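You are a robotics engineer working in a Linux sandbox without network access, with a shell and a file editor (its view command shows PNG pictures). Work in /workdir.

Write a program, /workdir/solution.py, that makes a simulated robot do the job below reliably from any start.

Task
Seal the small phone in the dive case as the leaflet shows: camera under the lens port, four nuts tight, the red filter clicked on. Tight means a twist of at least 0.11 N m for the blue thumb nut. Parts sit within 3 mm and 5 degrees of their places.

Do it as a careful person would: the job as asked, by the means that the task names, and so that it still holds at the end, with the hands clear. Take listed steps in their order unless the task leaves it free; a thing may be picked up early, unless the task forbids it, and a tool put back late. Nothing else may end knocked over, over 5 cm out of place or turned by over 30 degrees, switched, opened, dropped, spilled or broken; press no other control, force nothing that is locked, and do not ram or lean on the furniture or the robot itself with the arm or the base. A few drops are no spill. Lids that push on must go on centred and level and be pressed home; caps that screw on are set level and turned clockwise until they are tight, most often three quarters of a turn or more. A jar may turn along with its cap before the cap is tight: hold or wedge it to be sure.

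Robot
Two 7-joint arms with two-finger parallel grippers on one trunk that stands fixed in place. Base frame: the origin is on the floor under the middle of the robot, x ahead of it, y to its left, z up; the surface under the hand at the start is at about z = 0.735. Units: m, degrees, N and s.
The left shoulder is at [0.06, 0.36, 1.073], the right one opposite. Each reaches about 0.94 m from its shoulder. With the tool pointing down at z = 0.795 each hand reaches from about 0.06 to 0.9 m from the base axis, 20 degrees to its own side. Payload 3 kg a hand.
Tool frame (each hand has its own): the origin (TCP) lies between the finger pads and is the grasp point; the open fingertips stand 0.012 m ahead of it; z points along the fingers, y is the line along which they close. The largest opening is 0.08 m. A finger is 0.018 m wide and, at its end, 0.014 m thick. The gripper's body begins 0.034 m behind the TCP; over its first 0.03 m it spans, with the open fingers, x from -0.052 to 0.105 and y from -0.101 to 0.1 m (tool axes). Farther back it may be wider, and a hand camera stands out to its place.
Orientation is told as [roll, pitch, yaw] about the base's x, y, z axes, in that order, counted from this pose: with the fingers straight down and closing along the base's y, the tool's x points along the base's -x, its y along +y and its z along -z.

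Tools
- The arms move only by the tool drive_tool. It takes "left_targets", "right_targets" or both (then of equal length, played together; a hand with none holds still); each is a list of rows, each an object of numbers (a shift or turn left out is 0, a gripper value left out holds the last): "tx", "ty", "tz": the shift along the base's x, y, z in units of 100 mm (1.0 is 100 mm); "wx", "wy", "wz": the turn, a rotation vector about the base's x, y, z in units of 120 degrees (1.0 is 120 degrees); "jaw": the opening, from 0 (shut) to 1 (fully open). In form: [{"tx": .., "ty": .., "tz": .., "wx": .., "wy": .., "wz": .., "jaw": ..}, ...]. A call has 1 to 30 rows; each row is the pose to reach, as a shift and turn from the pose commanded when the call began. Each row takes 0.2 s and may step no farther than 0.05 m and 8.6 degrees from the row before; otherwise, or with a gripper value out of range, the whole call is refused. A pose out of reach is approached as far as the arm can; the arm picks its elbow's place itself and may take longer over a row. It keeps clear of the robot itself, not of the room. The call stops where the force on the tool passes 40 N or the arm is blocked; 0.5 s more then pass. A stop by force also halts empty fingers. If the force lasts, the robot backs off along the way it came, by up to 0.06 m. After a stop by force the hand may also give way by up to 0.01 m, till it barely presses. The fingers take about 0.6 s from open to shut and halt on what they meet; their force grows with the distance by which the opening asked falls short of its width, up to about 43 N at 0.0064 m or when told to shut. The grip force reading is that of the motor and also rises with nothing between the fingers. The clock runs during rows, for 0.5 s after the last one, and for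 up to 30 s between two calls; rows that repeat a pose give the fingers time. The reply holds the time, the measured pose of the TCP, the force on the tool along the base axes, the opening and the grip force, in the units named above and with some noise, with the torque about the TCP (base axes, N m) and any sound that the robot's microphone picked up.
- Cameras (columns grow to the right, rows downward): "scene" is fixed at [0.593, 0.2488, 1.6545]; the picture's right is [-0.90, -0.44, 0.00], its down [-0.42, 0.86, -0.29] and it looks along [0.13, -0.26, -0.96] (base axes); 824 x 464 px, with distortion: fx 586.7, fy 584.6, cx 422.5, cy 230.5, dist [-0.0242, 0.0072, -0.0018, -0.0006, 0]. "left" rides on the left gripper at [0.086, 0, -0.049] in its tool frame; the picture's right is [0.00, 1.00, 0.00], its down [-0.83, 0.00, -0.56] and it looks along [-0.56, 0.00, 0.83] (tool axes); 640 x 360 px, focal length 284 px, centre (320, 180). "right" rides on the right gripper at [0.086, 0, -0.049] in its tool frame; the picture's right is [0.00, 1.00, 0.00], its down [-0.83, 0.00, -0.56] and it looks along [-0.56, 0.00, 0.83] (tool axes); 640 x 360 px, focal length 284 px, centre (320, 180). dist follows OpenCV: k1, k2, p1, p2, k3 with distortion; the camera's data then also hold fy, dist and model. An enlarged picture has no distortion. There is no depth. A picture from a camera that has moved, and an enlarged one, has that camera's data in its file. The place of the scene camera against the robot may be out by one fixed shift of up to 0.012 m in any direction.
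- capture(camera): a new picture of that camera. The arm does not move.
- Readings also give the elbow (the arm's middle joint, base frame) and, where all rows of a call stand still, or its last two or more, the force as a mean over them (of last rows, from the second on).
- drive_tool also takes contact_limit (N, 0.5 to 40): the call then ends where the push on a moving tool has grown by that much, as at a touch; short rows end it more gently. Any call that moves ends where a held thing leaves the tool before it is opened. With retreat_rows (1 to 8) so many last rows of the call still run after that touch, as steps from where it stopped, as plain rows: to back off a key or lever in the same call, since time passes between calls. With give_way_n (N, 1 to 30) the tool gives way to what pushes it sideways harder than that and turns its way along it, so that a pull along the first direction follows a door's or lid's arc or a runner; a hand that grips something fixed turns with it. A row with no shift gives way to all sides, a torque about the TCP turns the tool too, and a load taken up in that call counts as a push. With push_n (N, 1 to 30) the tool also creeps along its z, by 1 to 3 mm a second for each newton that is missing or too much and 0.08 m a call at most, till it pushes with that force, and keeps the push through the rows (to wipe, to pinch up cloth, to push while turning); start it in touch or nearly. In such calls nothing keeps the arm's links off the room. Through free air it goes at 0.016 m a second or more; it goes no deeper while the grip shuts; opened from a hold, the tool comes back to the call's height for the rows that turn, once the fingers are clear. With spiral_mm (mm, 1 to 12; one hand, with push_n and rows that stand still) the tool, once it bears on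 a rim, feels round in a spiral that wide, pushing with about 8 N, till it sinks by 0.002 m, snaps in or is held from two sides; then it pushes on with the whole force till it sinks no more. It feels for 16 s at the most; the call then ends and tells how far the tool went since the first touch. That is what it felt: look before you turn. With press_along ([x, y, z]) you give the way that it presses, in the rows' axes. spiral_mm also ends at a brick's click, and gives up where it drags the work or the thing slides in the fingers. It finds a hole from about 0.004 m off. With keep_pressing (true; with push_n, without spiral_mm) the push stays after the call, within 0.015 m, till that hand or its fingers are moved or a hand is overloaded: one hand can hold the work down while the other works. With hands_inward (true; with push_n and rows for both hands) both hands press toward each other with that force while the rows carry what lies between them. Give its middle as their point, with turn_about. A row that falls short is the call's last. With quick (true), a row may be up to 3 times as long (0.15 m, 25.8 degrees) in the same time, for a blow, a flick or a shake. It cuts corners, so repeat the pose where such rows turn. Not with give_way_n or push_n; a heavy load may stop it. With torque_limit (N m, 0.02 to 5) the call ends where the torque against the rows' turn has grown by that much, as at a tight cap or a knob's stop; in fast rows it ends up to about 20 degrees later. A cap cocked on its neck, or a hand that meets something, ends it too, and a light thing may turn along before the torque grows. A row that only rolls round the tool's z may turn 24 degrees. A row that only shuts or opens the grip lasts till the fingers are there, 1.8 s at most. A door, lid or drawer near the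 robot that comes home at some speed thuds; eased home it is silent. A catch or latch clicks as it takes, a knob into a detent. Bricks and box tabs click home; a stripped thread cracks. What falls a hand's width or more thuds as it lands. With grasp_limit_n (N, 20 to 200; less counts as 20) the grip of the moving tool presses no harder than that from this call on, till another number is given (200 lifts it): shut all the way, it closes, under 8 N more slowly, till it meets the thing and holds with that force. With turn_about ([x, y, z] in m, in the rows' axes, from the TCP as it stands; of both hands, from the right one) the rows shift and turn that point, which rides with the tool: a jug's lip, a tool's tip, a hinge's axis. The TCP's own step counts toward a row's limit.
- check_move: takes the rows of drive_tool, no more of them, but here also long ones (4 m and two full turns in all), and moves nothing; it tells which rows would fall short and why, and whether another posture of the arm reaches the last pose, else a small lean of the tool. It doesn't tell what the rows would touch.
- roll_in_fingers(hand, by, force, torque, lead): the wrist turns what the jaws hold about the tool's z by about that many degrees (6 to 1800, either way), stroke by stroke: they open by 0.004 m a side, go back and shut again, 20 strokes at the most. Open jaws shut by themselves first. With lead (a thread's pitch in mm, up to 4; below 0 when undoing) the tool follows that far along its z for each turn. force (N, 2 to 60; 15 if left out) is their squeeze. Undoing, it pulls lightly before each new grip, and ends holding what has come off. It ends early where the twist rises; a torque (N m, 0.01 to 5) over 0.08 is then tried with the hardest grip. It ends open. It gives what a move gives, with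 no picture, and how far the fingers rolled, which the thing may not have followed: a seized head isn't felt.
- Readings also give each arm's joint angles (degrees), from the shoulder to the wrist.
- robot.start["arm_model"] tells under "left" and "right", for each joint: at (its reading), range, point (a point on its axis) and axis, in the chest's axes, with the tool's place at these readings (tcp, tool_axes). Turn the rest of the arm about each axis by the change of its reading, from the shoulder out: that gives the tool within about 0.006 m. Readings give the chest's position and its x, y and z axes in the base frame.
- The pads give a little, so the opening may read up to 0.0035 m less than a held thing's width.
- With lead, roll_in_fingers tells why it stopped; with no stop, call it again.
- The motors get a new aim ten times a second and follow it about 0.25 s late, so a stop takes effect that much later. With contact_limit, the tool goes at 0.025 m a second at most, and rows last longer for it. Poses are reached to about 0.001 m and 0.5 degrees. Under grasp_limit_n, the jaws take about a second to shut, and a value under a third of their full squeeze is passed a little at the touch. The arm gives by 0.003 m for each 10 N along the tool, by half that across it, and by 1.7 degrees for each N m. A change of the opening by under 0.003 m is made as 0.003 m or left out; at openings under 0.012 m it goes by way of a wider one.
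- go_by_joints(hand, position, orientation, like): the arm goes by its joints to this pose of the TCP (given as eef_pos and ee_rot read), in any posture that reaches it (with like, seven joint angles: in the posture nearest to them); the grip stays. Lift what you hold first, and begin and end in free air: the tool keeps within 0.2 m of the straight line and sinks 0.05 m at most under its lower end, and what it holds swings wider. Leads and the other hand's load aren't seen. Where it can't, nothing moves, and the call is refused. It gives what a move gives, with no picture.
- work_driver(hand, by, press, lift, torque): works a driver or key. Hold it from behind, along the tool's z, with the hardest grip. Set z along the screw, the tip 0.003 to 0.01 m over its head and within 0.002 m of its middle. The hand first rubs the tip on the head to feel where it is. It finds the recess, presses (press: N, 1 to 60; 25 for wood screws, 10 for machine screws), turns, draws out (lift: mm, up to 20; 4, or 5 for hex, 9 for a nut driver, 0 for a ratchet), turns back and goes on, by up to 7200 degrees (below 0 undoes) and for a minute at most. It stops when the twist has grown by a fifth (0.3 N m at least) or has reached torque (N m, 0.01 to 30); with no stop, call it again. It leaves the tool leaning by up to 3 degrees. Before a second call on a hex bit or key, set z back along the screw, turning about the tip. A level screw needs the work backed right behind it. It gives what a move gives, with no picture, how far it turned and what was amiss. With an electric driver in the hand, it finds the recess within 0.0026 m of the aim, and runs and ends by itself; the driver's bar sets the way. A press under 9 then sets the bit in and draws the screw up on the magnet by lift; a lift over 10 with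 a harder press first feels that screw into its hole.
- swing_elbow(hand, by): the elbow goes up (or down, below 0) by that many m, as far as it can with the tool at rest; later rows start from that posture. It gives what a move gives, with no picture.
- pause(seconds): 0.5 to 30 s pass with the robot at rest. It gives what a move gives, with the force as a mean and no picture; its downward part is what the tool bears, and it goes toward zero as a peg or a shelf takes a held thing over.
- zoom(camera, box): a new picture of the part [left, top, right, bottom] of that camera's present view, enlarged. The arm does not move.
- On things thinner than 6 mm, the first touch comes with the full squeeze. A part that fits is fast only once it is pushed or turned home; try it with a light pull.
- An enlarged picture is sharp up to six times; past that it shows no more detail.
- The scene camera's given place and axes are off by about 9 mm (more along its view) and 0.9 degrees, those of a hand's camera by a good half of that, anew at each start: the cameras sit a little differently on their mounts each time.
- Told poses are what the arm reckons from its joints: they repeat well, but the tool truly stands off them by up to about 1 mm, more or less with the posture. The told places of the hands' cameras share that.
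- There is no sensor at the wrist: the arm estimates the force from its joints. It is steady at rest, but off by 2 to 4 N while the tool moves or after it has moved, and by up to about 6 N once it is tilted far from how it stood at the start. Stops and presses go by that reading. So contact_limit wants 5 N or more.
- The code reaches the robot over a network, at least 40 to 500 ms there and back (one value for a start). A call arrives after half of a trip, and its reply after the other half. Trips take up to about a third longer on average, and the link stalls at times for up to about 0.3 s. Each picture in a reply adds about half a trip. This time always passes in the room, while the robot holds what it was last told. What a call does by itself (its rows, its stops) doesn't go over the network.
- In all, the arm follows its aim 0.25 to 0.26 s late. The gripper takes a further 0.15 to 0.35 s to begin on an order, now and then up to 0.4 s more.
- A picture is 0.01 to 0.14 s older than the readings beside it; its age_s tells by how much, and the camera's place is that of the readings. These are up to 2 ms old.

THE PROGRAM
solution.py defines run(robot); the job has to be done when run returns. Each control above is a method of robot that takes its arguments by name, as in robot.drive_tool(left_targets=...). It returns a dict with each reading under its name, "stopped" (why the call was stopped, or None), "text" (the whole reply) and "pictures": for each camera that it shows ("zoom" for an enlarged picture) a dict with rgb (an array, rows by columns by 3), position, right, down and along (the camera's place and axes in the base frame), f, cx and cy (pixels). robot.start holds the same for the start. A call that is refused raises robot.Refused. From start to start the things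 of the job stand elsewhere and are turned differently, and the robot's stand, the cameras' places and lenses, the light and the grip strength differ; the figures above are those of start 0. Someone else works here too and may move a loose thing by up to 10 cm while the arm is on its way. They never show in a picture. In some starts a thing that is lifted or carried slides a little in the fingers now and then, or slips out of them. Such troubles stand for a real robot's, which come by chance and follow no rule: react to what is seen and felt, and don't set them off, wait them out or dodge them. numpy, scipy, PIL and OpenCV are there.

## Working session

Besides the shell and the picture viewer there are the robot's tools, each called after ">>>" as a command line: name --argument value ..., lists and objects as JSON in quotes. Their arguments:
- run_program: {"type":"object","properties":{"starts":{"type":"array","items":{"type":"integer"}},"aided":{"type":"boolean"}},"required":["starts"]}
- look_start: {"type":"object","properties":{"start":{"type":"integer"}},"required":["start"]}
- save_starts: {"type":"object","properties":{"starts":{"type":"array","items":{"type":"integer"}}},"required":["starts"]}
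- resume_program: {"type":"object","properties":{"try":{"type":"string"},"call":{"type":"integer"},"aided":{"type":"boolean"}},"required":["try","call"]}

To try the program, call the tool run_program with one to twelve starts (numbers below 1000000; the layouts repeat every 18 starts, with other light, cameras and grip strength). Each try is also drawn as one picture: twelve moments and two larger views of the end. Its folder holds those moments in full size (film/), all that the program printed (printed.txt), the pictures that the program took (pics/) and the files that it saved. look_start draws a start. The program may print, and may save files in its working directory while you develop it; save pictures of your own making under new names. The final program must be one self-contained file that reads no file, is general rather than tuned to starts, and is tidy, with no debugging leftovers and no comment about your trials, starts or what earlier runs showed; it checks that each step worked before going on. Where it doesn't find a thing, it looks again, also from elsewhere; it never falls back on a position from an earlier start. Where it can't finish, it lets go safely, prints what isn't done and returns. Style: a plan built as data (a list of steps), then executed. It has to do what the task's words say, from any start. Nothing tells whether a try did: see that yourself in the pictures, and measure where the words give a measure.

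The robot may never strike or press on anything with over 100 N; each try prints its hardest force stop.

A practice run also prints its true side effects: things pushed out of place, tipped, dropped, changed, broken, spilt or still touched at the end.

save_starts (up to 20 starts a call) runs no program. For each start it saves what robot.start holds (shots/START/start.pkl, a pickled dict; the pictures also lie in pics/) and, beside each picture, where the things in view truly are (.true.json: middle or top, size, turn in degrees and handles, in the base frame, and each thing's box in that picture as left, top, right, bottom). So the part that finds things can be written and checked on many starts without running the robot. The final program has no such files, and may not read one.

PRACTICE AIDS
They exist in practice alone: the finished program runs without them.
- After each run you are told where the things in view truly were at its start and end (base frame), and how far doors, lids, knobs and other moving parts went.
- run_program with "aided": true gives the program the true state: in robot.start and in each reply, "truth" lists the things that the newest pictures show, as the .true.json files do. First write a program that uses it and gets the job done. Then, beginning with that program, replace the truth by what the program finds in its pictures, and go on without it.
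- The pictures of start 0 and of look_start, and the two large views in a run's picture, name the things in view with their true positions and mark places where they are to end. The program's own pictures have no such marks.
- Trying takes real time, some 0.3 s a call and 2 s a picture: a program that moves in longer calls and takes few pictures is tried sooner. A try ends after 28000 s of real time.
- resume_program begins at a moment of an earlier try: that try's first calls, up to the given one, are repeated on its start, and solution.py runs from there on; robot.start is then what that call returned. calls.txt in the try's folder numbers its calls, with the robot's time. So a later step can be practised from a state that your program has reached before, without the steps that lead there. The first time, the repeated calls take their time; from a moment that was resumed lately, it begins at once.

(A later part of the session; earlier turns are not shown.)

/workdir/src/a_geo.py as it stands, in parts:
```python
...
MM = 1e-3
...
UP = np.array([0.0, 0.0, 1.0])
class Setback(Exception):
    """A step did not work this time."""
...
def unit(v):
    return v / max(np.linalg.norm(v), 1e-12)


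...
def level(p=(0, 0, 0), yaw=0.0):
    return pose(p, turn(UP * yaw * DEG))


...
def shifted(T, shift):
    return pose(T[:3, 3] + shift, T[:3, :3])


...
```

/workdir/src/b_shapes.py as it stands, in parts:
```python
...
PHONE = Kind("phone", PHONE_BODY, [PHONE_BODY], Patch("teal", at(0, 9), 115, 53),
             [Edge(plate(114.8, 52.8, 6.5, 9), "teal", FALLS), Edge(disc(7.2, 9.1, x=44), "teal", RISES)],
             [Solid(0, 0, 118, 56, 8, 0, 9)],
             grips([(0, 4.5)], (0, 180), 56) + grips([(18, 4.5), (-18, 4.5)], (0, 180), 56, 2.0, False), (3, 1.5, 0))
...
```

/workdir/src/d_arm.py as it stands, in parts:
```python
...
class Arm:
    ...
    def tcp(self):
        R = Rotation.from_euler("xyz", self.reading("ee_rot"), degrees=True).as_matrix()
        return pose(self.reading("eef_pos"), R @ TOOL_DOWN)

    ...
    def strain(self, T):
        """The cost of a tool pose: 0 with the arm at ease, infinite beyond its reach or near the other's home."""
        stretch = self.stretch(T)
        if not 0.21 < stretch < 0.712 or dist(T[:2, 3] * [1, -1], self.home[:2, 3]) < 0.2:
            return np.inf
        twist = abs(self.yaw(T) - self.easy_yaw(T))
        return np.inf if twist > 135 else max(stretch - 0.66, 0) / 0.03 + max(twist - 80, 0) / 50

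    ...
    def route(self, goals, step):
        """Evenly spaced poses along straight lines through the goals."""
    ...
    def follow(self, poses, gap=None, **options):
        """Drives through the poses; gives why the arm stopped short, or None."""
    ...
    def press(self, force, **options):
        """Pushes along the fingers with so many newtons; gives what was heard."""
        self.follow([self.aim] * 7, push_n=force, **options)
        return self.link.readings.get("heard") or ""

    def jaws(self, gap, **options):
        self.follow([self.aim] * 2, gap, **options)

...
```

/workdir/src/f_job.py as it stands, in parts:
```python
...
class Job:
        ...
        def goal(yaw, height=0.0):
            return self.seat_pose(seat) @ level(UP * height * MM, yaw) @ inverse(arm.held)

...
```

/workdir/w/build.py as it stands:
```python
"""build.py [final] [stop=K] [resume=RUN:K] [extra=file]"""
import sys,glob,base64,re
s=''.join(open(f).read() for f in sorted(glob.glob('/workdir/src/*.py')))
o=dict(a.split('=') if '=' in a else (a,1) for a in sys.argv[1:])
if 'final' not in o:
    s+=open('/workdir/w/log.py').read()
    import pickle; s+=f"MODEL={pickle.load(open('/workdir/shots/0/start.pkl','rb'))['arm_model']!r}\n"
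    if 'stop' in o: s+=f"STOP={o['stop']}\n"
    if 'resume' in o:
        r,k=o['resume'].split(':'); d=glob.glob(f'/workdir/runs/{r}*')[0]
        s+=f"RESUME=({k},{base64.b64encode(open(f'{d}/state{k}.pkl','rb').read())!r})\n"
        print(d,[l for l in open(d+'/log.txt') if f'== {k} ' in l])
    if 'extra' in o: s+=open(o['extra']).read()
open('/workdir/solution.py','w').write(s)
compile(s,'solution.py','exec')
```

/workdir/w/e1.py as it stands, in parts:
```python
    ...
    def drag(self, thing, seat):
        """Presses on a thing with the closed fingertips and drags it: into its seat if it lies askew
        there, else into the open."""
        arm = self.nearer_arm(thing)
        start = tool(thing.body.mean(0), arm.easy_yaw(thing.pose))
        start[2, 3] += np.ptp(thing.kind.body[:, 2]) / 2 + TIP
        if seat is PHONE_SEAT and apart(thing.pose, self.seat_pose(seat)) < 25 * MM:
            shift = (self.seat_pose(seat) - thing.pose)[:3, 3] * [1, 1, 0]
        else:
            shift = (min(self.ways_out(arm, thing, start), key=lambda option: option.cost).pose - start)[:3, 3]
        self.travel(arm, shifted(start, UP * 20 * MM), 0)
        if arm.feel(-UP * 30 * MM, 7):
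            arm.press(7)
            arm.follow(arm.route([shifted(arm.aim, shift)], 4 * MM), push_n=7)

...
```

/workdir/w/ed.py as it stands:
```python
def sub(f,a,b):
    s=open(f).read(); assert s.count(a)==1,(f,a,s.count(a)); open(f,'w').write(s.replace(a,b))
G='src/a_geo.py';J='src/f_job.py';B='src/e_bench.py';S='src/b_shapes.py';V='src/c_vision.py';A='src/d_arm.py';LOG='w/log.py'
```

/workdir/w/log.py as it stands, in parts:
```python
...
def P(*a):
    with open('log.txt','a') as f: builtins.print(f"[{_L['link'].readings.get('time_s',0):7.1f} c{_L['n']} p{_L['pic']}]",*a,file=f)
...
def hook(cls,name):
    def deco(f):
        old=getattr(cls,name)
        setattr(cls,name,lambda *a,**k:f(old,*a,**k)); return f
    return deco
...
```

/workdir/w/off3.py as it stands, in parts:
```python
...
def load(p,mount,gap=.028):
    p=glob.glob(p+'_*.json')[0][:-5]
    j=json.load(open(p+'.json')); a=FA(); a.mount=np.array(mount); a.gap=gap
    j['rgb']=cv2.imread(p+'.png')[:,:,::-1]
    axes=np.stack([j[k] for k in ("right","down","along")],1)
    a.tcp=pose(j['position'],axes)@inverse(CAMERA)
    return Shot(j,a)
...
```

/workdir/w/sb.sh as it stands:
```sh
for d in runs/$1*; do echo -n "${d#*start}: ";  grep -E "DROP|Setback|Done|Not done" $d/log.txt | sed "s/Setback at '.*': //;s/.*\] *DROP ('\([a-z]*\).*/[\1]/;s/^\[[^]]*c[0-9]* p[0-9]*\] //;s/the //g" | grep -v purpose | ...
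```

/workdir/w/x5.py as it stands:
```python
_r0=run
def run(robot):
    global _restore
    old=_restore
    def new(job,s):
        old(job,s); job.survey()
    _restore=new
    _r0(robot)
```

>>> resume_program --try "036_start45" --call 230 --aided true

```text
start 45: the program ran to its end; ended at 509 s after 132 calls; force stops 0; side effects: none; picture: runs/042_start45/film.png
truly, at the start (base frame, m): dive housing middle [0.558, -0.184, 0.756], turned -3.0 degrees; small teal phone middle [0.765, -0.079, 0.745], turned -171.0 degrees; clear housing lid middle [0.72, -0.339, 0.75], turned -147.0 degrees; blue thumb nut middle [0.62, -0.023, 0.746], turned 73.0 degrees; blue thumb nut middle [0.575, 0.062, 0.746], turned 47.0 degrees; blue thumb nut middle [0.614, 0.048, 0.746], turned -16.0 degrees; blue thumb nut middle [0.833, -0.051, 0.744], turned 108.0 degrees; red lens filter middle [0.549, 0.12, 0.745], turned 119.0 degrees; dive case board middle [0.69, -0.145, 0.738], turned -90.0 degrees
truly, at the end (base frame, m): dive housing middle [0.397, 0.014, 0.75], turned 180.0 degrees; small teal phone middle [0.397, 0.007, 0.743], turned 180.0 degrees; clear housing lid middle [0.72, -0.339, 0.75], turned -147.0 degrees; blue thumb nut middle [0.62, -0.023, 0.746], turned 73.0 degrees; blue thumb nut middle [0.573, 0.063, 0.746], turned 50.0 degrees; blue thumb nut middle [0.614, 0.048, 0.746], turned -16.0 degrees; blue thumb nut middle [0.833, -0.051, 0.744], turned 109.0 degrees; red lens filter middle [0.549, 0.12, 0.745], turned 119.0 degrees; dive case board middle [0.69, -0.145, 0.738], turned -90.0 degrees; short pink lead middle [0.568, 0.639, 0.737]; narrow pink plug middle [0.652, 0.619, 0.739], turned -90.0 degrees
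Setback at 'lay the phone in, camera at the port's end': no hand could grasp the phone as it lay
Done: the phone is sealed in, four nuts are tight and the filter is clicked on.
```

```bash
cd /workdir; grep -E "drag|fit phone|feel|fit housing|press|grasp|measured" runs/042_start45/log.txt | cut -c1-260 | head -50
cat > w/x8.py <<'E'
_nd=[0]
@hook(Job,'travel')
def _(old,self,arm,goal,gap=None):
    if arm.load and arm.load.kind is PHONE and _nd[0]<3:
        _nd[0]+=1; rng=np.random.default_rng(int(abs(goal[0,3])*1e7)+_nd[0])
        back=unit((arm.aim-goal)[:3,3]*[1,1,0])*rng.uniform(0,0.12)+rng.uniform(-.02,.02,3)*[1,1,0]
        g=shifted(goal,back+UP*0.008)
        g=g@level(yaw=rng.uniform(-25,25)) if arm.strain(g)<0.3 else g
        old(self,arm,g); P('  DROP',(back*1e3).round())
        t=arm.load; arm.load=None; arm.jaws(min(arm.gap+0.012,0.08)); t.pose=arm.tcp@arm.held
        raise Setback('dropped on purpose')
    old(self,arm,goal,gap)
_p0=print
def print(*a):
    (P if 'Setback' in a[0] else _p0)(*a)
ATTEMPTS=15
E
```

```text
[  365.6 c38 p10]   fit phone q 1.00 [551.1  25.4 744.3] yaw -77.5 tilt 19.9 | d [2.  0.2 2.7] 
[  365.6 c38 p10]   drags [(6.5, [-51.0, -188.0]), (6.8, [-65.0, 38.0]), (6.8, [-23.0, -39.0]), (6.9, [-39.0, -22.0]), (6.9, [-32.0, -32.0]), (6.9, [-43.0, -12.0])] 0.4
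[  375.6 c42 p10]    feel left 30.0 short 15.5 F [-0.9 -1.8  3.6] gap 0.0
[  377.8 c43 p10]    press 7 {} moved [ 0.2  0.  -0.1] 
[  389.8 c46 p10]   dragged to [ 497.8 -163.5  747.8] yaw 100.8 tilt 0.1 [-1.3 -0.9  0.9]
[  389.8 c46 p10] Setback at 'lay the phone in, camera at the port's end': no hand could grasp the phone as it lay
[  446.7 c87 p20]   fit housing q 0.84 [397.4   7.3 735. ] yaw -90.0 tilt 0.1 | d [ 1.2  0.4 -0.1] 
[  460.2 c96 p22]   fit phone q 1.00 [523.8 -57.  738.7] yaw -69.7 tilt 4.6 | d [ 0.5 -0.3 -2.9] 
[  468.5 c103 p23]   fit phone q 1.00 [523.7 -57.4 739.1] yaw -69.7 tilt 4.6 | d [-0.  -0.4  0.4] 
[  473.3 c105 p23]    feel right 16.0 short 0.0 F [0.2 1.1 1.5] gap 0.0681
[  477.2 c107 p23]   grasp phone right cost 0.5 final True lean 5 yaw 110 stretch 0.466 open 68 gap 55.2 grip 31.6 held [ 0.5  0.  15.1] 0
[  483.1 c112 p24]   fit phone q 1.00 [396.4   7.  773.9] yaw -89.6 tilt 0.2 | d [-0.7 -0.5  0.2] 
[  484.7 c114 p25]   fit housing q 0.98 [396.2   6.6 735.4] yaw -90.0 tilt 0.1 | d [-1.2 -0.7  0.4] 
[  491.4 c117 p25]    feel right 18.0 short 2.1 F [0.6 0.  1.7] gap 0.0552
[  508.9 c132 p29]   fit housing q 0.85 [396.    6.7 735.1] yaw -90.1 tilt 0.2 | d [-0.2  0.1 -0.4] 
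[  508.9 c132 p29]   fit phone q 1.00 [395.5   6.9 739.1] yaw -90.0 tilt 0.1 | d [-0.7  0.4 -0.3] 
[  508.9 c132 p29]   measured phone [-0.2 -0.5  4.1] yaw 0.0 tilt 0.1
```

```bash
cd /workdir; python - <<'E'
exec(open('w/ed.py').read())
sub(J,'''            arm.press(7)
            arm.follow(arm.route([shifted(arm.aim, shift)], 4 * MM), push_n=7)''','''            arm.press(12)
            arm.follow(arm.route([shifted(arm.aim, shift)], 4 * MM), push_n=12)''')
E
python w/build.py resume=036_start45:5 extra=w/x5.py stop=6
```

```text
/workdir/runs/036_start45 ["[  287.0 c210 p60] == 5 lay the phone in, camera at the port's end  (real 150 s, table 735.6)\n"]
```

>>> resume_program --try "036_start45" --call 230 --aided true

```text
start 45: the program ran to its end; ended at 507 s after 130 calls; force stops 1, the hardest at 40 N; side effects: none; picture: runs/043_start45/film.png
truly, at the start (base frame, m): dive housing middle [0.558, -0.184, 0.756], turned -3.0 degrees; small teal phone middle [0.765, -0.079, 0.745], turned -171.0 degrees; clear housing lid middle [0.72, -0.339, 0.75], turned -147.0 degrees; blue thumb nut middle [0.62, -0.023, 0.746], turned 73.0 degrees; blue thumb nut middle [0.575, 0.062, 0.746], turned 47.0 degrees; blue thumb nut middle [0.614, 0.048, 0.746], turned -16.0 degrees; blue thumb nut middle [0.833, -0.051, 0.744], turned 108.0 degrees; red lens filter middle [0.549, 0.12, 0.745], turned 119.0 degrees; dive case board middle [0.69, -0.145, 0.738], turned -90.0 degrees
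truly, at the end (base frame, m): dive housing middle [0.398, 0.014, 0.75], turned -180.0 degrees; small teal phone middle [0.398, 0.007, 0.743], turned -180.0 degrees; clear housing lid middle [0.72, -0.339, 0.75], turned -147.0 degrees; blue thumb nut middle [0.62, -0.023, 0.746], turned 73.0 degrees; blue thumb nut middle [0.573, 0.064, 0.746], turned 51.0 degrees; blue thumb nut middle [0.614, 0.048, 0.746], turned -16.0 degrees; blue thumb nut middle [0.833, -0.051, 0.744], turned 109.0 degrees; red lens filter middle [0.549, 0.12, 0.745], turned 119.0 degrees; dive case board middle [0.69, -0.145, 0.738], turned -90.0 degrees; short pink lead middle [0.568, 0.639, 0.737]; narrow pink plug middle [0.652, 0.619, 0.739], turned -90.0 degrees
Setback at 'lay the phone in, camera at the port's end': no hand could grasp the phone as it lay
Done: the phone is sealed in, four nuts are tight and the filter is clicked on.
```

```bash
cd /workdir; grep -E "drag|fit phone|feel|fit housing|press|grasp|measured" runs/043_start45/log.txt | cut -c1-260 | head -12
```

```text
[  368.5 c38 p10]   fit phone q 1.00 [551.   25.5 744.5] yaw -77.5 tilt 20.0 | d [2.1 0.2 2.9] 
[  368.5 c38 p10]   drags [(6.5, [-51.0, -188.0]), (6.8, [-65.0, 38.0]), (6.8, [-23.0, -39.0]), (6.8, [-39.0, -22.0]), (6.9, [-43.0, -12.0]), (6.9, [-32.0, -32.0])] 0.4
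[  378.8 c42 p10]    feel left 30.0 short 15.4 F [-1.9 -2.2  3.4] gap 0.0
[  380.9 c43 p10]    press 12 {} moved [ 0.6 -0.1 -0.3] 
[  387.8 c45 p10]   dragged to [524.5 -71.2 761.1] yaw 101.0 tilt 0.9 [ 0.4 -0.8  2.5]
[  387.8 c45 p10] Setback at 'lay the phone in, camera at the port's end': no hand could grasp the phone as it lay
[  443.4 c86 p20]   fit housing q 0.82 [397.4   7.1 735.3] yaw -90.0 tilt 0.1 | d [1.3 0.2 0.1] 
[  456.4 c95 p22]   fit phone q 1.00 [544.1 -49.4 740.1] yaw -74.0 tilt 6.7 | d [ 0.7 -0.3 -1.5] 
[  465.0 c102 p23]   fit phone q 1.00 [543.9 -49.3 740.5] yaw -74.0 tilt 6.7 | d [-0.2  0.1  0.4] 
[  469.9 c104 p23]    feel right 16.0 short 0.0 F [0.1 0.  1.1] gap 0.0675
[  473.6 c106 p23]   grasp phone right cost 0.5 final True lean 7 yaw 106 stretch 0.481 open 68 gap 55.2 grip 31.8 held [ 0.6  0.  14.9] 0
[  481.1 c111 p24]   fit phone q 1.00 [397.    6.6 774.1] yaw -89.9 tilt 0.1 | d [-0.9 -0.4  0.3] 
```

```bash
cd /workdir; grep -A2 -B1 "press 12" runs/043_start45/log.txt | cut -c1-250; python - <<'E'
exec(open('w/ed.py').read())
sub(J,'''            arm.press(12)
            arm.follow(arm.route([shifted(arm.aim, shift)], 4 * MM), push_n=12)''','''            arm.press(8)
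            arm.follow(arm.route([shifted(arm.aim, shift)], 3 * MM), push_n=8, contact_limit=14)''')
E
python w/build.py resume=036_start45:5 extra=w/x5.py stop=6
```

```text
[  378.8 c42 p10]    feel left 30.0 short 15.4 F [-1.9 -2.2  3.4] gap 0.0
[  380.9 c43 p10]    press 12 {} moved [ 0.6 -0.1 -0.3] 
[  387.8 c45 p10]    drive_tool ['stopped in row 7 (left hand): the force on the tool passed its limit at 40 N (the readings are from after the stop); the commanded']
[  387.8 c45 p10]   dragged to [524.5 -71.2 761.1] yaw 101.0 tilt 0.9 [ 0.4 -0.8  2.5]
/workdir/runs/036_start45 ["[  287.0 c210 p60] == 5 lay the phone in, camera at the port's end  (real 150 s, table 735.6)\n"]
```

>>> resume_program --try "036_start45" --call 230 --aided true

```text
start 45: the program ran to its end; ended at 523 s after 134 calls; force stops 0; side effects: none; picture: runs/044_start45/film.png
truly, at the start (base frame, m): dive housing middle [0.558, -0.184, 0.756], turned -3.0 degrees; small teal phone middle [0.765, -0.079, 0.745], turned -171.0 degrees; clear housing lid middle [0.72, -0.339, 0.75], turned -147.0 degrees; blue thumb nut middle [0.62, -0.023, 0.746], turned 73.0 degrees; blue thumb nut middle [0.575, 0.062, 0.746], turned 47.0 degrees; blue thumb nut middle [0.614, 0.048, 0.746], turned -16.0 degrees; blue thumb nut middle [0.833, -0.051, 0.744], turned 108.0 degrees; red lens filter middle [0.549, 0.12, 0.745], turned 119.0 degrees; dive case board middle [0.69, -0.145, 0.738], turned -90.0 degrees
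truly, at the end (base frame, m): dive housing middle [0.397, 0.014, 0.75], turned 180.0 degrees; small teal phone middle [0.398, 0.007, 0.743], turned 180.0 degrees; clear housing lid middle [0.72, -0.339, 0.75], turned -147.0 degrees; blue thumb nut middle [0.62, -0.023, 0.746], turned 73.0 degrees; blue thumb nut middle [0.574, 0.064, 0.746], turned 50.0 degrees; blue thumb nut middle [0.614, 0.048, 0.746], turned -16.0 degrees; blue thumb nut middle [0.833, -0.051, 0.744], turned 109.0 degrees; red lens filter middle [0.549, 0.12, 0.745], turned 119.0 degrees; dive case board middle [0.69, -0.145, 0.738], turned -90.0 degrees; short pink lead middle [0.568, 0.639, 0.737]; narrow pink plug middle [0.652, 0.619, 0.739], turned -90.0 degrees
Setback at 'lay the phone in, camera at the port's end': no hand could grasp the phone as it lay
Done: the phone is sealed in, four nuts are tight and the filter is clicked on.
```

```bash
cd /workdir; sed -n '3,16p' runs/044_start45/log.txt | cut -c1-260
```

```text
[  356.0 c29 p8] == 5 lay the phone in, camera at the port's end  (real 19 s, table 735.6)
[  369.3 c38 p10]   fit phone q 1.00 [551.2  25.5 744.7] yaw -77.5 tilt 19.9 | d [2.1 0.2 3.1] 
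[  369.3 c38 p10]   drags [(6.5, [-51.0, -188.0]), (6.7, [-65.0, 38.0]), (6.8, [-23.0, -39.0]), (6.8, [-39.0, -22.0]), (6.9, [-43.0, -12.0]), (6.9, [-32.0, -32.0])] 0.4
[  379.3 c42 p10]    feel left 30.0 short 15.5 F [-0.2 -1.2  4.4] gap 0.0
[  381.5 c43 p10]    press 8 {} moved [-0.5 -0.3 -0.2] 
[  398.3 c47 p10]   dragged to [ 499.4 -165.1  756.6] yaw 101.0 tilt 0.1 [-1.1  1.1  8.3]
[  398.3 c47 p10] Setback at 'lay the phone in, camera at the port's end': no hand could grasp the phone as it lay
[  443.2 c79 p18]   board q 0.95
[  443.2 c79 p18]   board [ 689.  -144.5  735.6] yaw -0.1 tilt 0.0 | housing [396.   7.]; phone [ 504. -105.]; lid [ 706. -318.]; nut [620. -22.]; nut [614.  49.]; nut [574.  65.]; nut [829. -50.]; filter [548. 121.]
[  457.3 c88 p20]   fit housing q 0.84 [397.3   7.1 735.3] yaw -90.1 tilt 0.1 | d [1.2 0.3 0.2] 
[  470.2 c97 p22]   fit phone q 1.00 [ 504.1 -105.6  738.4] yaw -47.2 tilt 3.1 | d [ 0.  -1.  -3.2] 
[  479.6 c104 p23]   fit phone q 1.00 [ 504.4 -105.8  738.8] yaw -47.2 tilt 3.2 | d [ 0.4 -0.2  0.4] 
[  485.7 c107 p23]    feel right 16.0 short 0.0 F [ 0.7 -0.6  1.9] gap 0.0681
[  489.4 c109 p23]   grasp phone right cost -0.4 final True lean 3 yaw 133 stretch 0.430 open 68 gap 55.5 grip 32.8 held [-0.   0.  13.6] 0
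```

```bash
cd /workdir; python w/build.py extra=w/x8.py stop=6
```

```text
(no output)
```

>>> run_program --starts '[1,4,7,8,10,13,15,16,17,20,24,27]' --aided true

```text
start 1: the program ran to its end; ended at 676 s after 494 calls; force stops 0; side effects: none; picture: runs/045_start1/film.png
truly, at the start (base frame, m): dive housing middle [0.749, -0.046, 0.756], turned -89.0 degrees; small teal phone middle [0.764, 0.064, 0.745], turned -75.0 degrees; clear housing lid middle [0.755, -0.268, 0.75], turned -167.0 degrees; blue thumb nut middle [0.691, 0.165, 0.746], turned -104.0 degrees; blue thumb nut middle [0.803, 0.214, 0.746], turned -12.0 degrees; blue thumb nut middle [0.61, 0.018, 0.746], turned 9.0 degrees; blue thumb nut middle [0.888, 0.056, 0.743], turned 82.0 degrees; red lens filter middle [0.642, 0.218, 0.746], turned -156.0 degrees; dive case board middle [0.741, -0.046, 0.738], turned -89.0 degrees
truly, at the end (base frame, m): dive housing middle [0.47, 0.02, 0.75], turned 180.0 degrees; small teal phone middle [0.47, 0.012, 0.743], turned -180.0 degrees; clear housing lid middle [0.755, -0.268, 0.75], turned -167.0 degrees; blue thumb nut middle [0.691, 0.165, 0.746], turned -104.0 degrees; blue thumb nut middle [0.803, 0.214, 0.746], turned -12.0 degrees; blue thumb nut middle [0.61, 0.018, 0.746], turned 9.0 degrees; blue thumb nut middle [0.888, 0.056, 0.743], turned 82.0 degrees; red lens filter middle [0.642, 0.218, 0.746], turned -156.0 degrees; dive case board middle [0.741, -0.046, 0.738], turned -89.0 degrees
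Done: the phone is sealed in, four nuts are tight and the filter is clicked on.

start 4: the program ran to its end; ended at 903 s after 611 calls; force stops 0; side effects: none; picture: runs/045_start4/film.png
truly, at the start (base frame, m): dive housing middle [0.629, -0.085, 0.756], turned 100.0 degrees; small teal phone middle [0.696, 0.066, 0.745], turned -91.0 degrees; clear housing lid middle [0.638, -0.301, 0.75], turned -91.0 degrees; blue thumb nut middle [0.556, 0.183, 0.746], turned 50.0 degrees; blue thumb nut middle [0.645, 0.012, 0.746], turned 34.0 degrees; blue thumb nut middle [0.693, 0.165, 0.746], turned 15.0 degrees; blue thumb nut middle [0.803, 0.124, 0.746], turned 158.0 degrees; red lens filter middle [0.55, 0.06, 0.747], turned 28.0 degrees; dive case board middle [0.679, -0.063, 0.738], turned -91.0 degrees; dive case leaflet middle [0.975, 0.058, 0.868], turned -78.0 degrees
truly, at the end (base frame, m): dive housing middle [0.429, 0.004, 0.75], turned 179.0 degrees; small teal phone middle [0.429, -0.004, 0.743], turned 179.0 degrees; clear housing lid middle [0.638, -0.301, 0.75], turned -91.0 degrees; blue thumb nut middle [0.556, 0.183, 0.746], turned 50.0 degrees; blue thumb nut middle [0.645, 0.012, 0.746], turned 34.0 degrees; blue thumb nut middle [0.693, 0.165, 0.746], turned 15.0 degrees; blue thumb nut middle [0.803, 0.124, 0.746], turned 158.0 degrees; red lens filter middle [0.551, 0.061, 0.747], turned 27.0 degrees; dive case board middle [0.679, -0.063, 0.738], turned -91.0 degrees
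Done: the phone is sealed in, four nuts are tight and the filter is clicked on.

start 7: the program ran to its end; ended at 1541 s after 1257 calls; force stops 0; side effects: none; picture: runs/045_start7/film.png
truly, at the start (base frame, m): dive housing middle [0.65, -0.011, 0.756], turned -93.0 degrees; small teal phone middle [0.681, 0.141, 0.745], turned 91.0 degrees; clear housing lid middle [0.686, -0.207, 0.75], turned 147.0 degrees; blue thumb nut middle [0.533, 0.072, 0.746], turned 127.0 degrees; blue thumb nut middle [0.512, 0.031, 0.746], turned 70.0 degrees; blue thumb nut middle [0.526, 0.232, 0.746], turned 157.0 degrees; blue thumb nut middle [0.784, 0.01, 0.744], turned -109.0 degrees; red lens filter middle [0.524, 0.163, 0.747], turned 35.0 degrees; dive case board middle [0.642, -0.01, 0.738], turned -93.0 degrees; dive case leaflet middle [0.941, -0.022, 0.868], turned -82.0 degrees
truly, at the end (base frame, m): dive housing middle [0.412, 0.009, 0.75], turned -177.0 degrees; small teal phone middle [0.412, 0.002, 0.743], turned -178.0 degrees; clear housing lid middle [0.686, -0.207, 0.75], turned 147.0 degrees; blue thumb nut middle [0.533, 0.072, 0.746], turned 127.0 degrees; blue thumb nut middle [0.517, 0.03, 0.746], turned 70.0 degrees; blue thumb nut middle [0.526, 0.232, 0.746], turned 157.0 degrees; blue thumb nut middle [0.784, 0.01, 0.744], turned -110.0 degrees; red lens filter middle [0.524, 0.163, 0.747], turned 35.0 degrees; dive case board middle [0.642, -0.01, 0.738], turned -93.0 degrees
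Done: the phone is sealed in, four nuts are tight and the filter is clicked on.

start 8: the program ran to its end; ended at 803 s after 570 calls; force stops 0; side effects: none; picture: runs/045_start8/film.png
truly, at the start (base frame, m): dive housing middle [0.715, -0.022, 0.756], turned -84.0 degrees; small teal phone middle [0.682, 0.187, 0.745], turned 10.0 degrees; clear housing lid middle [0.663, -0.228, 0.75], turned -166.0 degrees; blue thumb nut middle [0.555, -0.038, 0.746], turned 35.0 degrees; blue thumb nut middle [0.707, 0.075, 0.746], turned 161.0 degrees; blue thumb nut middle [0.573, 0.22, 0.74], turned -124.0 degrees; blue thumb nut middle [0.793, 0.158, 0.74], turned 127.0 degrees; red lens filter middle [0.621, 0.081, 0.747], turned -31.0 degrees; dive case board middle [0.668, -0.067, 0.738], turned -84.0 degrees
truly, at the end (base frame, m): dive housing middle [0.431, 0.005, 0.75], turned 180.0 degrees; small teal phone middle [0.43, -0.003, 0.743], turned 180.0 degrees; clear housing lid middle [0.663, -0.228, 0.75], turned -166.0 degrees; blue thumb nut middle [0.555, -0.038, 0.746], turned 35.0 degrees; blue thumb nut middle [0.707, 0.075, 0.746], turned 162.0 degrees; blue thumb nut middle [0.573, 0.22, 0.74], turned -124.0 degrees; blue thumb nut middle [0.793, 0.158, 0.74], turned 127.0 degrees; red lens filter middle [0.621, 0.077, 0.747], turned -29.0 degrees; dive case board middle [0.668, -0.067, 0.738], turned -84.0 degrees
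Done: the phone is sealed in, four nuts are tight and the filter is clicked on.

start 10: the program ran to its end; ended at 622 s after 511 calls; force stops 1, the hardest at 40 N; side effects: none; picture: runs/045_start10/film.png
truly, at the start (base frame, m): dive housing middle [0.669, 0.019, 0.756], turned -108.0 degrees; small teal phone middle [0.604, 0.168, 0.745], turned 105.0 degrees; clear housing lid middle [0.608, -0.169, 0.75], turned -139.0 degrees; blue thumb nut middle [0.536, -0.011, 0.746], turned 121.0 degrees; blue thumb nut middle [0.744, 0.233, 0.746], turned -35.0 degrees; blue thumb nut middle [0.675, 0.237, 0.746], turned -32.0 degrees; blue thumb nut middle [0.783, 0.184, 0.743], turned 119.0 degrees; red lens filter middle [0.496, 0.176, 0.745], turned -81.0 degrees; dive case board middle [0.64, 0.005, 0.738], turned -90.0 degrees; dive case leaflet middle [0.939, -0.043, 0.868], turned -98.0 degrees
truly, at the end (base frame, m): dive housing middle [0.41, -0.017, 0.75], turned -180.0 degrees; small teal phone middle [0.41, -0.025, 0.743], turned -180.0 degrees; clear housing lid middle [0.608, -0.169, 0.75], turned -139.0 degrees; blue thumb nut middle [0.536, -0.011, 0.746], turned 121.0 degrees; blue thumb nut middle [0.744, 0.233, 0.746], turned -35.0 degrees; blue thumb nut middle [0.675, 0.237, 0.746], turned -32.0 degrees; blue thumb nut middle [0.783, 0.183, 0.743], turned 119.0 degrees; red lens filter middle [0.496, 0.176, 0.745], turned -81.0 degrees; dive case board middle [0.64, 0.005, 0.738], turned -90.0 degrees
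Done: the phone is sealed in, four nuts are tight and the filter is clicked on.

start 13: the program ran to its end; ended at 677 s after 590 calls; force stops 0; side effects: none; picture: runs/045_start13/film.png
truly, at the start (base frame, m): dive housing middle [0.635, -0.137, 0.756], turned -108.0 degrees; small teal phone middle [0.703, 0.029, 0.745], turned -104.0 degrees; clear housing lid middle [0.665, -0.364, 0.75], turned 1.0 degrees; blue thumb nut middle [0.607, 0.144, 0.746], turned -74.0 degrees; blue thumb nut middle [0.55, 0.11, 0.746], turned -93.0 degrees; blue thumb nut middle [0.566, 0.055, 0.746], turned 44.0 degrees; blue thumb nut middle [0.796, 0.049, 0.746], turned 108.0 degrees; red lens filter middle [0.592, -0.024, 0.747], turned -141.0 degrees; dive case board middle [0.681, -0.113, 0.738], turned -90.0 degrees
truly, at the end (base frame, m): dive housing middle [0.445, 0.015, 0.75], turned -180.0 degrees; small teal phone middle [0.445, 0.008, 0.743], turned -180.0 degrees; clear housing lid middle [0.665, -0.364, 0.75], turned 1.0 degrees; blue thumb nut middle [0.607, 0.144, 0.746], turned -74.0 degrees; blue thumb nut middle [0.55, 0.11, 0.746], turned -93.0 degrees; blue thumb nut middle [0.566, 0.055, 0.746], turned 44.0 degrees; blue thumb nut middle [0.796, 0.049, 0.746], turned 108.0 degrees; red lens filter middle [0.592, -0.024, 0.747], turned -141.0 degrees; dive case board middle [0.681, -0.113, 0.738], turned -90.0 degrees; short pink lead middle [0.568, 0.689, 0.737]
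Done: the phone is sealed in, four nuts are tight and the filter is clicked on.

start 15: the program ran to its end; ended at 725 s after 454 calls; force stops 0; side effects: none; picture: runs/045_start15/film.png
truly, at the start (base frame, m): dive housing middle [0.694, -0.185, 0.756], turned 116.0 degrees; small teal phone middle [0.774, 0.081, 0.745], turned 86.0 degrees; clear housing lid middle [0.647, -0.385, 0.75], turned -27.0 degrees; blue thumb nut middle [0.59, 0.014, 0.746], turned 163.0 degrees; blue thumb nut middle [0.546, 0.002, 0.74], turned -130.0 degrees; blue thumb nut middle [0.705, -0.001, 0.746], turned -5.0 degrees; blue thumb nut middle [0.821, -0.044, 0.746], turned -114.0 degrees; red lens filter middle [0.648, -0.046, 0.747], turned -96.0 degrees; dive case board middle [0.693, -0.183, 0.738], turned -91.0 degrees
truly, at the end (base frame, m): dive housing middle [0.445, 0.009, 0.75], turned -180.0 degrees; small teal phone middle [0.445, 0.001, 0.743], turned -180.0 degrees; clear housing lid middle [0.647, -0.385, 0.75], turned -27.0 degrees; blue thumb nut middle [0.59, 0.014, 0.746], turned 163.0 degrees; blue thumb nut middle [0.546, 0.002, 0.74], turned -130.0 degrees; blue thumb nut middle [0.705, -0.001, 0.746], turned -5.0 degrees; blue thumb nut middle [0.821, -0.044, 0.746], turned -114.0 degrees; red lens filter middle [0.648, -0.046, 0.747], turned -96.0 degrees; dive case board middle [0.693, -0.183, 0.738], turned -91.0 degrees
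Done: the phone is sealed in, four nuts are tight and the filter is clicked on.

start 16: the program ran to its end; ended at 1157 s after 791 calls; force stops 1, the hardest at 40 N; side effects: none; picture: runs/045_start16/film.png
truly, at the start (base frame, m): dive housing middle [0.695, -0.076, 0.756], turned 119.0 degrees; small teal phone middle [0.79, 0.116, 0.745], turned -165.0 degrees; clear housing lid middle [0.792, -0.244, 0.75], turned -91.0 degrees; blue thumb nut middle [0.648, 0.148, 0.746], turned 148.0 degrees; blue thumb nut middle [0.596, 0.224, 0.74], turned 53.0 degrees; blue thumb nut middle [0.651, 0.101, 0.746], turned 161.0 degrees; blue thumb nut middle [0.885, 0.129, 0.746], turned 76.0 degrees; red lens filter middle [0.658, 0.058, 0.747], turned -91.0 degrees; dive case board middle [0.75, -0.074, 0.738], turned -91.0 degrees
truly, at the end (base frame, m): dive housing middle [0.481, 0.03, 0.75], turned 180.0 degrees; small teal phone middle [0.481, 0.022, 0.743], turned -180.0 degrees; clear housing lid middle [0.792, -0.244, 0.75], turned -91.0 degrees; blue thumb nut middle [0.648, 0.148, 0.746], turned 148.0 degrees; blue thumb nut middle [0.596, 0.224, 0.74], turned 53.0 degrees; blue thumb nut middle [0.651, 0.101, 0.746], turned 161.0 degrees; blue thumb nut middle [0.885, 0.129, 0.746], turned 76.0 degrees; red lens filter middle [0.658, 0.058, 0.747], turned -91.0 degrees; dive case board middle [0.75, -0.074, 0.738], turned -91.0 degrees
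Done: the phone is sealed in, four nuts are tight and the filter is clicked on.

start 17: the program ran to its end; ended at 779 s after 564 calls; force stops 0; side effects: none; picture: runs/045_start17/film.png
truly, at the start (base frame, m): dive housing middle [0.52, 0.012, 0.756], turned 86.0 degrees; small teal phone middle [0.694, -0.018, 0.745], turned 9.0 degrees; clear housing lid middle [0.618, -0.22, 0.75], turned 17.0 degrees; blue thumb nut middle [0.617, 0.221, 0.746], turned 28.0 degrees; blue thumb nut middle [0.512, 0.216, 0.746], turned -88.0 degrees; blue thumb nut middle [0.775, 0.269, 0.744], turned -48.0 degrees; blue thumb nut middle [0.768, 0.184, 0.746], turned -118.0 degrees; red lens filter middle [0.699, 0.182, 0.747], turned 130.0 degrees; dive case board middle [0.64, 0.005, 0.738], turned -90.0 degrees
truly, at the end (base frame, m): dive housing middle [0.411, 0.013, 0.75], turned 180.0 degrees; small teal phone middle [0.411, 0.005, 0.743], turned 180.0 degrees; clear housing lid middle [0.618, -0.22, 0.75], turned 17.0 degrees; blue thumb nut middle [0.617, 0.221, 0.746], turned 28.0 degrees; blue thumb nut middle [0.512, 0.216, 0.746], turned -88.0 degrees; blue thumb nut middle [0.775, 0.269, 0.744], turned -48.0 degrees; blue thumb nut middle [0.768, 0.184, 0.746], turned -118.0 degrees; red lens filter middle [0.699, 0.182, 0.747], turned 130.0 degrees; dive case board middle [0.64, 0.005, 0.738], turned -90.0 degrees
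Done: the phone is sealed in, four nuts are tight and the filter is clicked on.

start 20: the program ran to its end; ended at 972 s after 743 calls; force stops 0; side effects: none; picture: runs/045_start20/film.png
truly, at the start (base frame, m): dive housing middle [0.638, 0.124, 0.756], turned -93.0 degrees; small teal phone middle [0.679, 0.31, 0.745], turned 148.0 degrees; clear housing lid middle [0.574, -0.11, 0.75], turned 43.0 degrees; blue thumb nut middle [0.587, 0.203, 0.746], turned -178.0 degrees; blue thumb nut middle [0.584, 0.322, 0.746], turned 0.0 degrees; blue thumb nut middle [0.496, 0.307, 0.743], turned -63.0 degrees; blue thumb nut middle [0.772, 0.265, 0.746], turned 95.0 degrees; red lens filter middle [0.499, 0.237, 0.747], turned 172.0 degrees; dive case board middle [0.631, 0.125, 0.738], turned -93.0 degrees
truly, at the end (base frame, m): dive housing middle [0.395, -0.003, 0.75], turned -177.0 degrees; small teal phone middle [0.395, -0.011, 0.743], turned -177.0 degrees; clear housing lid middle [0.574, -0.11, 0.75], turned 43.0 degrees; blue thumb nut middle [0.587, 0.203, 0.746], turned -178.0 degrees; blue thumb nut middle [0.584, 0.322, 0.746], turned 0.0 degrees; blue thumb nut middle [0.496, 0.307, 0.743], turned -63.0 degrees; blue thumb nut middle [0.772, 0.265, 0.746], turned 95.0 degrees; red lens filter middle [0.499, 0.237, 0.747], turned 172.0 degrees; dive case board middle [0.631, 0.125, 0.738], turned -93.0 degrees
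Done: the phone is sealed in, four nuts are tight and the filter is clicked on.

start 24: the program ran to its end; ended at 582 s after 453 calls; force stops 0; side effects: none; picture: runs/045_start24/film.png
truly, at the start (base frame, m): dive housing middle [0.556, -0.005, 0.756], turned 110.0 degrees; small teal phone middle [0.634, 0.119, 0.745], turned -89.0 degrees; clear housing lid middle [0.615, -0.204, 0.75], turned -21.0 degrees; blue thumb nut middle [0.736, 0.239, 0.746], turned -90.0 degrees; blue thumb nut middle [0.528, 0.158, 0.746], turned -94.0 degrees; blue thumb nut middle [0.575, 0.182, 0.746], turned -145.0 degrees; blue thumb nut middle [0.784, 0.077, 0.74], turned -25.0 degrees; red lens filter middle [0.626, 0.257, 0.746], turned 126.0 degrees; dive case board middle [0.622, -0.012, 0.738], turned -89.0 degrees
truly, at the end (base frame, m): dive housing middle [0.39, 0.022, 0.75], turned -180.0 degrees; small teal phone middle [0.39, 0.014, 0.743], turned 180.0 degrees; clear housing lid middle [0.615, -0.204, 0.75], turned -21.0 degrees; blue thumb nut middle [0.736, 0.239, 0.746], turned -90.0 degrees; blue thumb nut middle [0.528, 0.158, 0.746], turned -94.0 degrees; blue thumb nut middle [0.575, 0.182, 0.746], turned -145.0 degrees; blue thumb nut middle [0.784, 0.077, 0.74], turned -25.0 degrees; red lens filter middle [0.626, 0.257, 0.746], turned 126.0 degrees; dive case board middle [0.622, -0.012, 0.738], turned -89.0 degrees
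Done: the phone is sealed in, four nuts are tight and the filter is clicked on.

start 27: the program ran to its end; ended at 634 s after 515 calls; force stops 0; side effects: none; picture: runs/045_start27/film.png
truly, at the start (base frame, m): dive housing middle [0.558, -0.184, 0.756], turned -3.0 degrees; small teal phone middle [0.765, -0.079, 0.745], turned -171.0 degrees; clear housing lid middle [0.72, -0.339, 0.75], turned -147.0 degrees; blue thumb nut middle [0.62, -0.023, 0.746], turned 73.0 degrees; blue thumb nut middle [0.575, 0.062, 0.746], turned 47.0 degrees; blue thumb nut middle [0.614, 0.048, 0.746], turned -16.0 degrees; blue thumb nut middle [0.833, -0.051, 0.744], turned 108.0 degrees; red lens filter middle [0.549, 0.12, 0.745], turned 119.0 degrees; dive case board middle [0.69, -0.145, 0.738], turned -90.0 degrees
truly, at the end (base frame, m): dive housing middle [0.458, 0.009, 0.75], turned 179.0 degrees; small teal phone middle [0.458, 0.002, 0.743], turned 179.0 degrees; clear housing lid middle [0.72, -0.339, 0.75], turned -147.0 degrees; blue thumb nut middle [0.62, -0.023, 0.746], turned 73.0 degrees; blue thumb nut middle [0.575, 0.062, 0.746], turned 47.0 degrees; blue thumb nut middle [0.614, 0.048, 0.746], turned -16.0 degrees; blue thumb nut middle [0.833, -0.051, 0.744], turned 109.0 degrees; red lens filter middle [0.549, 0.12, 0.745], turned 119.0 degrees; dive case board middle [0.691, -0.145, 0.738], turned -90.0 degrees; short pink lead middle [0.568, 0.639, 0.737]; narrow pink plug middle [0.652, 0.619, 0.739], turned -90.0 degrees
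Done: the phone is sealed in, four nuts are tight and the filter is clicked on.
```

```bash
cd /workdir; sh w/sb.sh 045
```

```text
1: DROP [-2.  5. -0.];DROP [ 41. 109.  -0.];DROP [17. 29. -0.];Done: phone is sealed in, four nuts are ;
10: phone is not seen where it should be;DROP [10. 20.  0.];DROP [20. 32. -0.];DROP [42. 37. -0.];Done: phone is sealed in, four nuts are ;
13: DROP [-2. -2. -0.];fingers met something on way to phone;right arm stopped: stopped (right hand):;DROP [ 30. -28.  -0.];DROP [ 87. -71.  -0.];Done: phone is sealed in, four nuts are ;
15: DROP [15. 14.  0.];DROP [16. 32.  0.];DROP [ 22. 111.   0.];Done: phone is sealed in, four nuts are ;
16: housing slipped out of fingers;DROP [62. 26. -0.];DROP [53. 10. -0.];left arm stopped: stopped in row 5 (left;phone is not seen where it should be;2 no hand could grasp phone as it lay;phone slipped out of fingers;left arm stopped: stopped in row 5 (left;Done: phone is sealed in, four nuts are ;
17: phone is not seen where it should be;DROP [95. -5. -0.];DROP [14.  3. -0.];DROP [75. 17.  0.];Done: phone is sealed in, four nuts are ;
20: DROP [ 1.  8. -0.];fingers met something on way to phone;DROP [61. 34.  0.];no hand could grasp phone as it lay;DROP [11. 79.  0.];left arm stopped: stopped in row 5 (left;left arm stopped: stopped (left hand): h;Done: phone is sealed in, four nuts are ;
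24: DROP [44.  6. -0.];DROP [59. 20.  0.];DROP [ 18. -13.  -0.];Done: phone is sealed in, four nuts are ;
27: DROP [51. -5.  0.];no hand could grasp phone as it lay;DROP [  9. -20.   0.];DROP [  7. -50.   0.];Done: phone is sealed in, four nuts are ;
4: DROP [70. -3.  0.];2 no hand could grasp phone as it lay;DROP [ 15. -60.   0.];DROP [ 47. -18.   0.];Done: phone is sealed in, four nuts are ;
7: DROP [44. 40. -0.];2 no hand could grasp phone as it lay;DROP [ 1. 67.  0.];DROP [ 11. -12.  -0.];9 fingers met something on way to phone;Done: phone is sealed in, four nuts are ;
8: left arm stopped: stopped (left hand): h;no hand could grasp phone as it lay;DROP [117.  11.  -0.];left arm stopped: stopped in row 4 (left;DROP [-3. -0. -0.];Done: phone is sealed in, four nuts are ;
```

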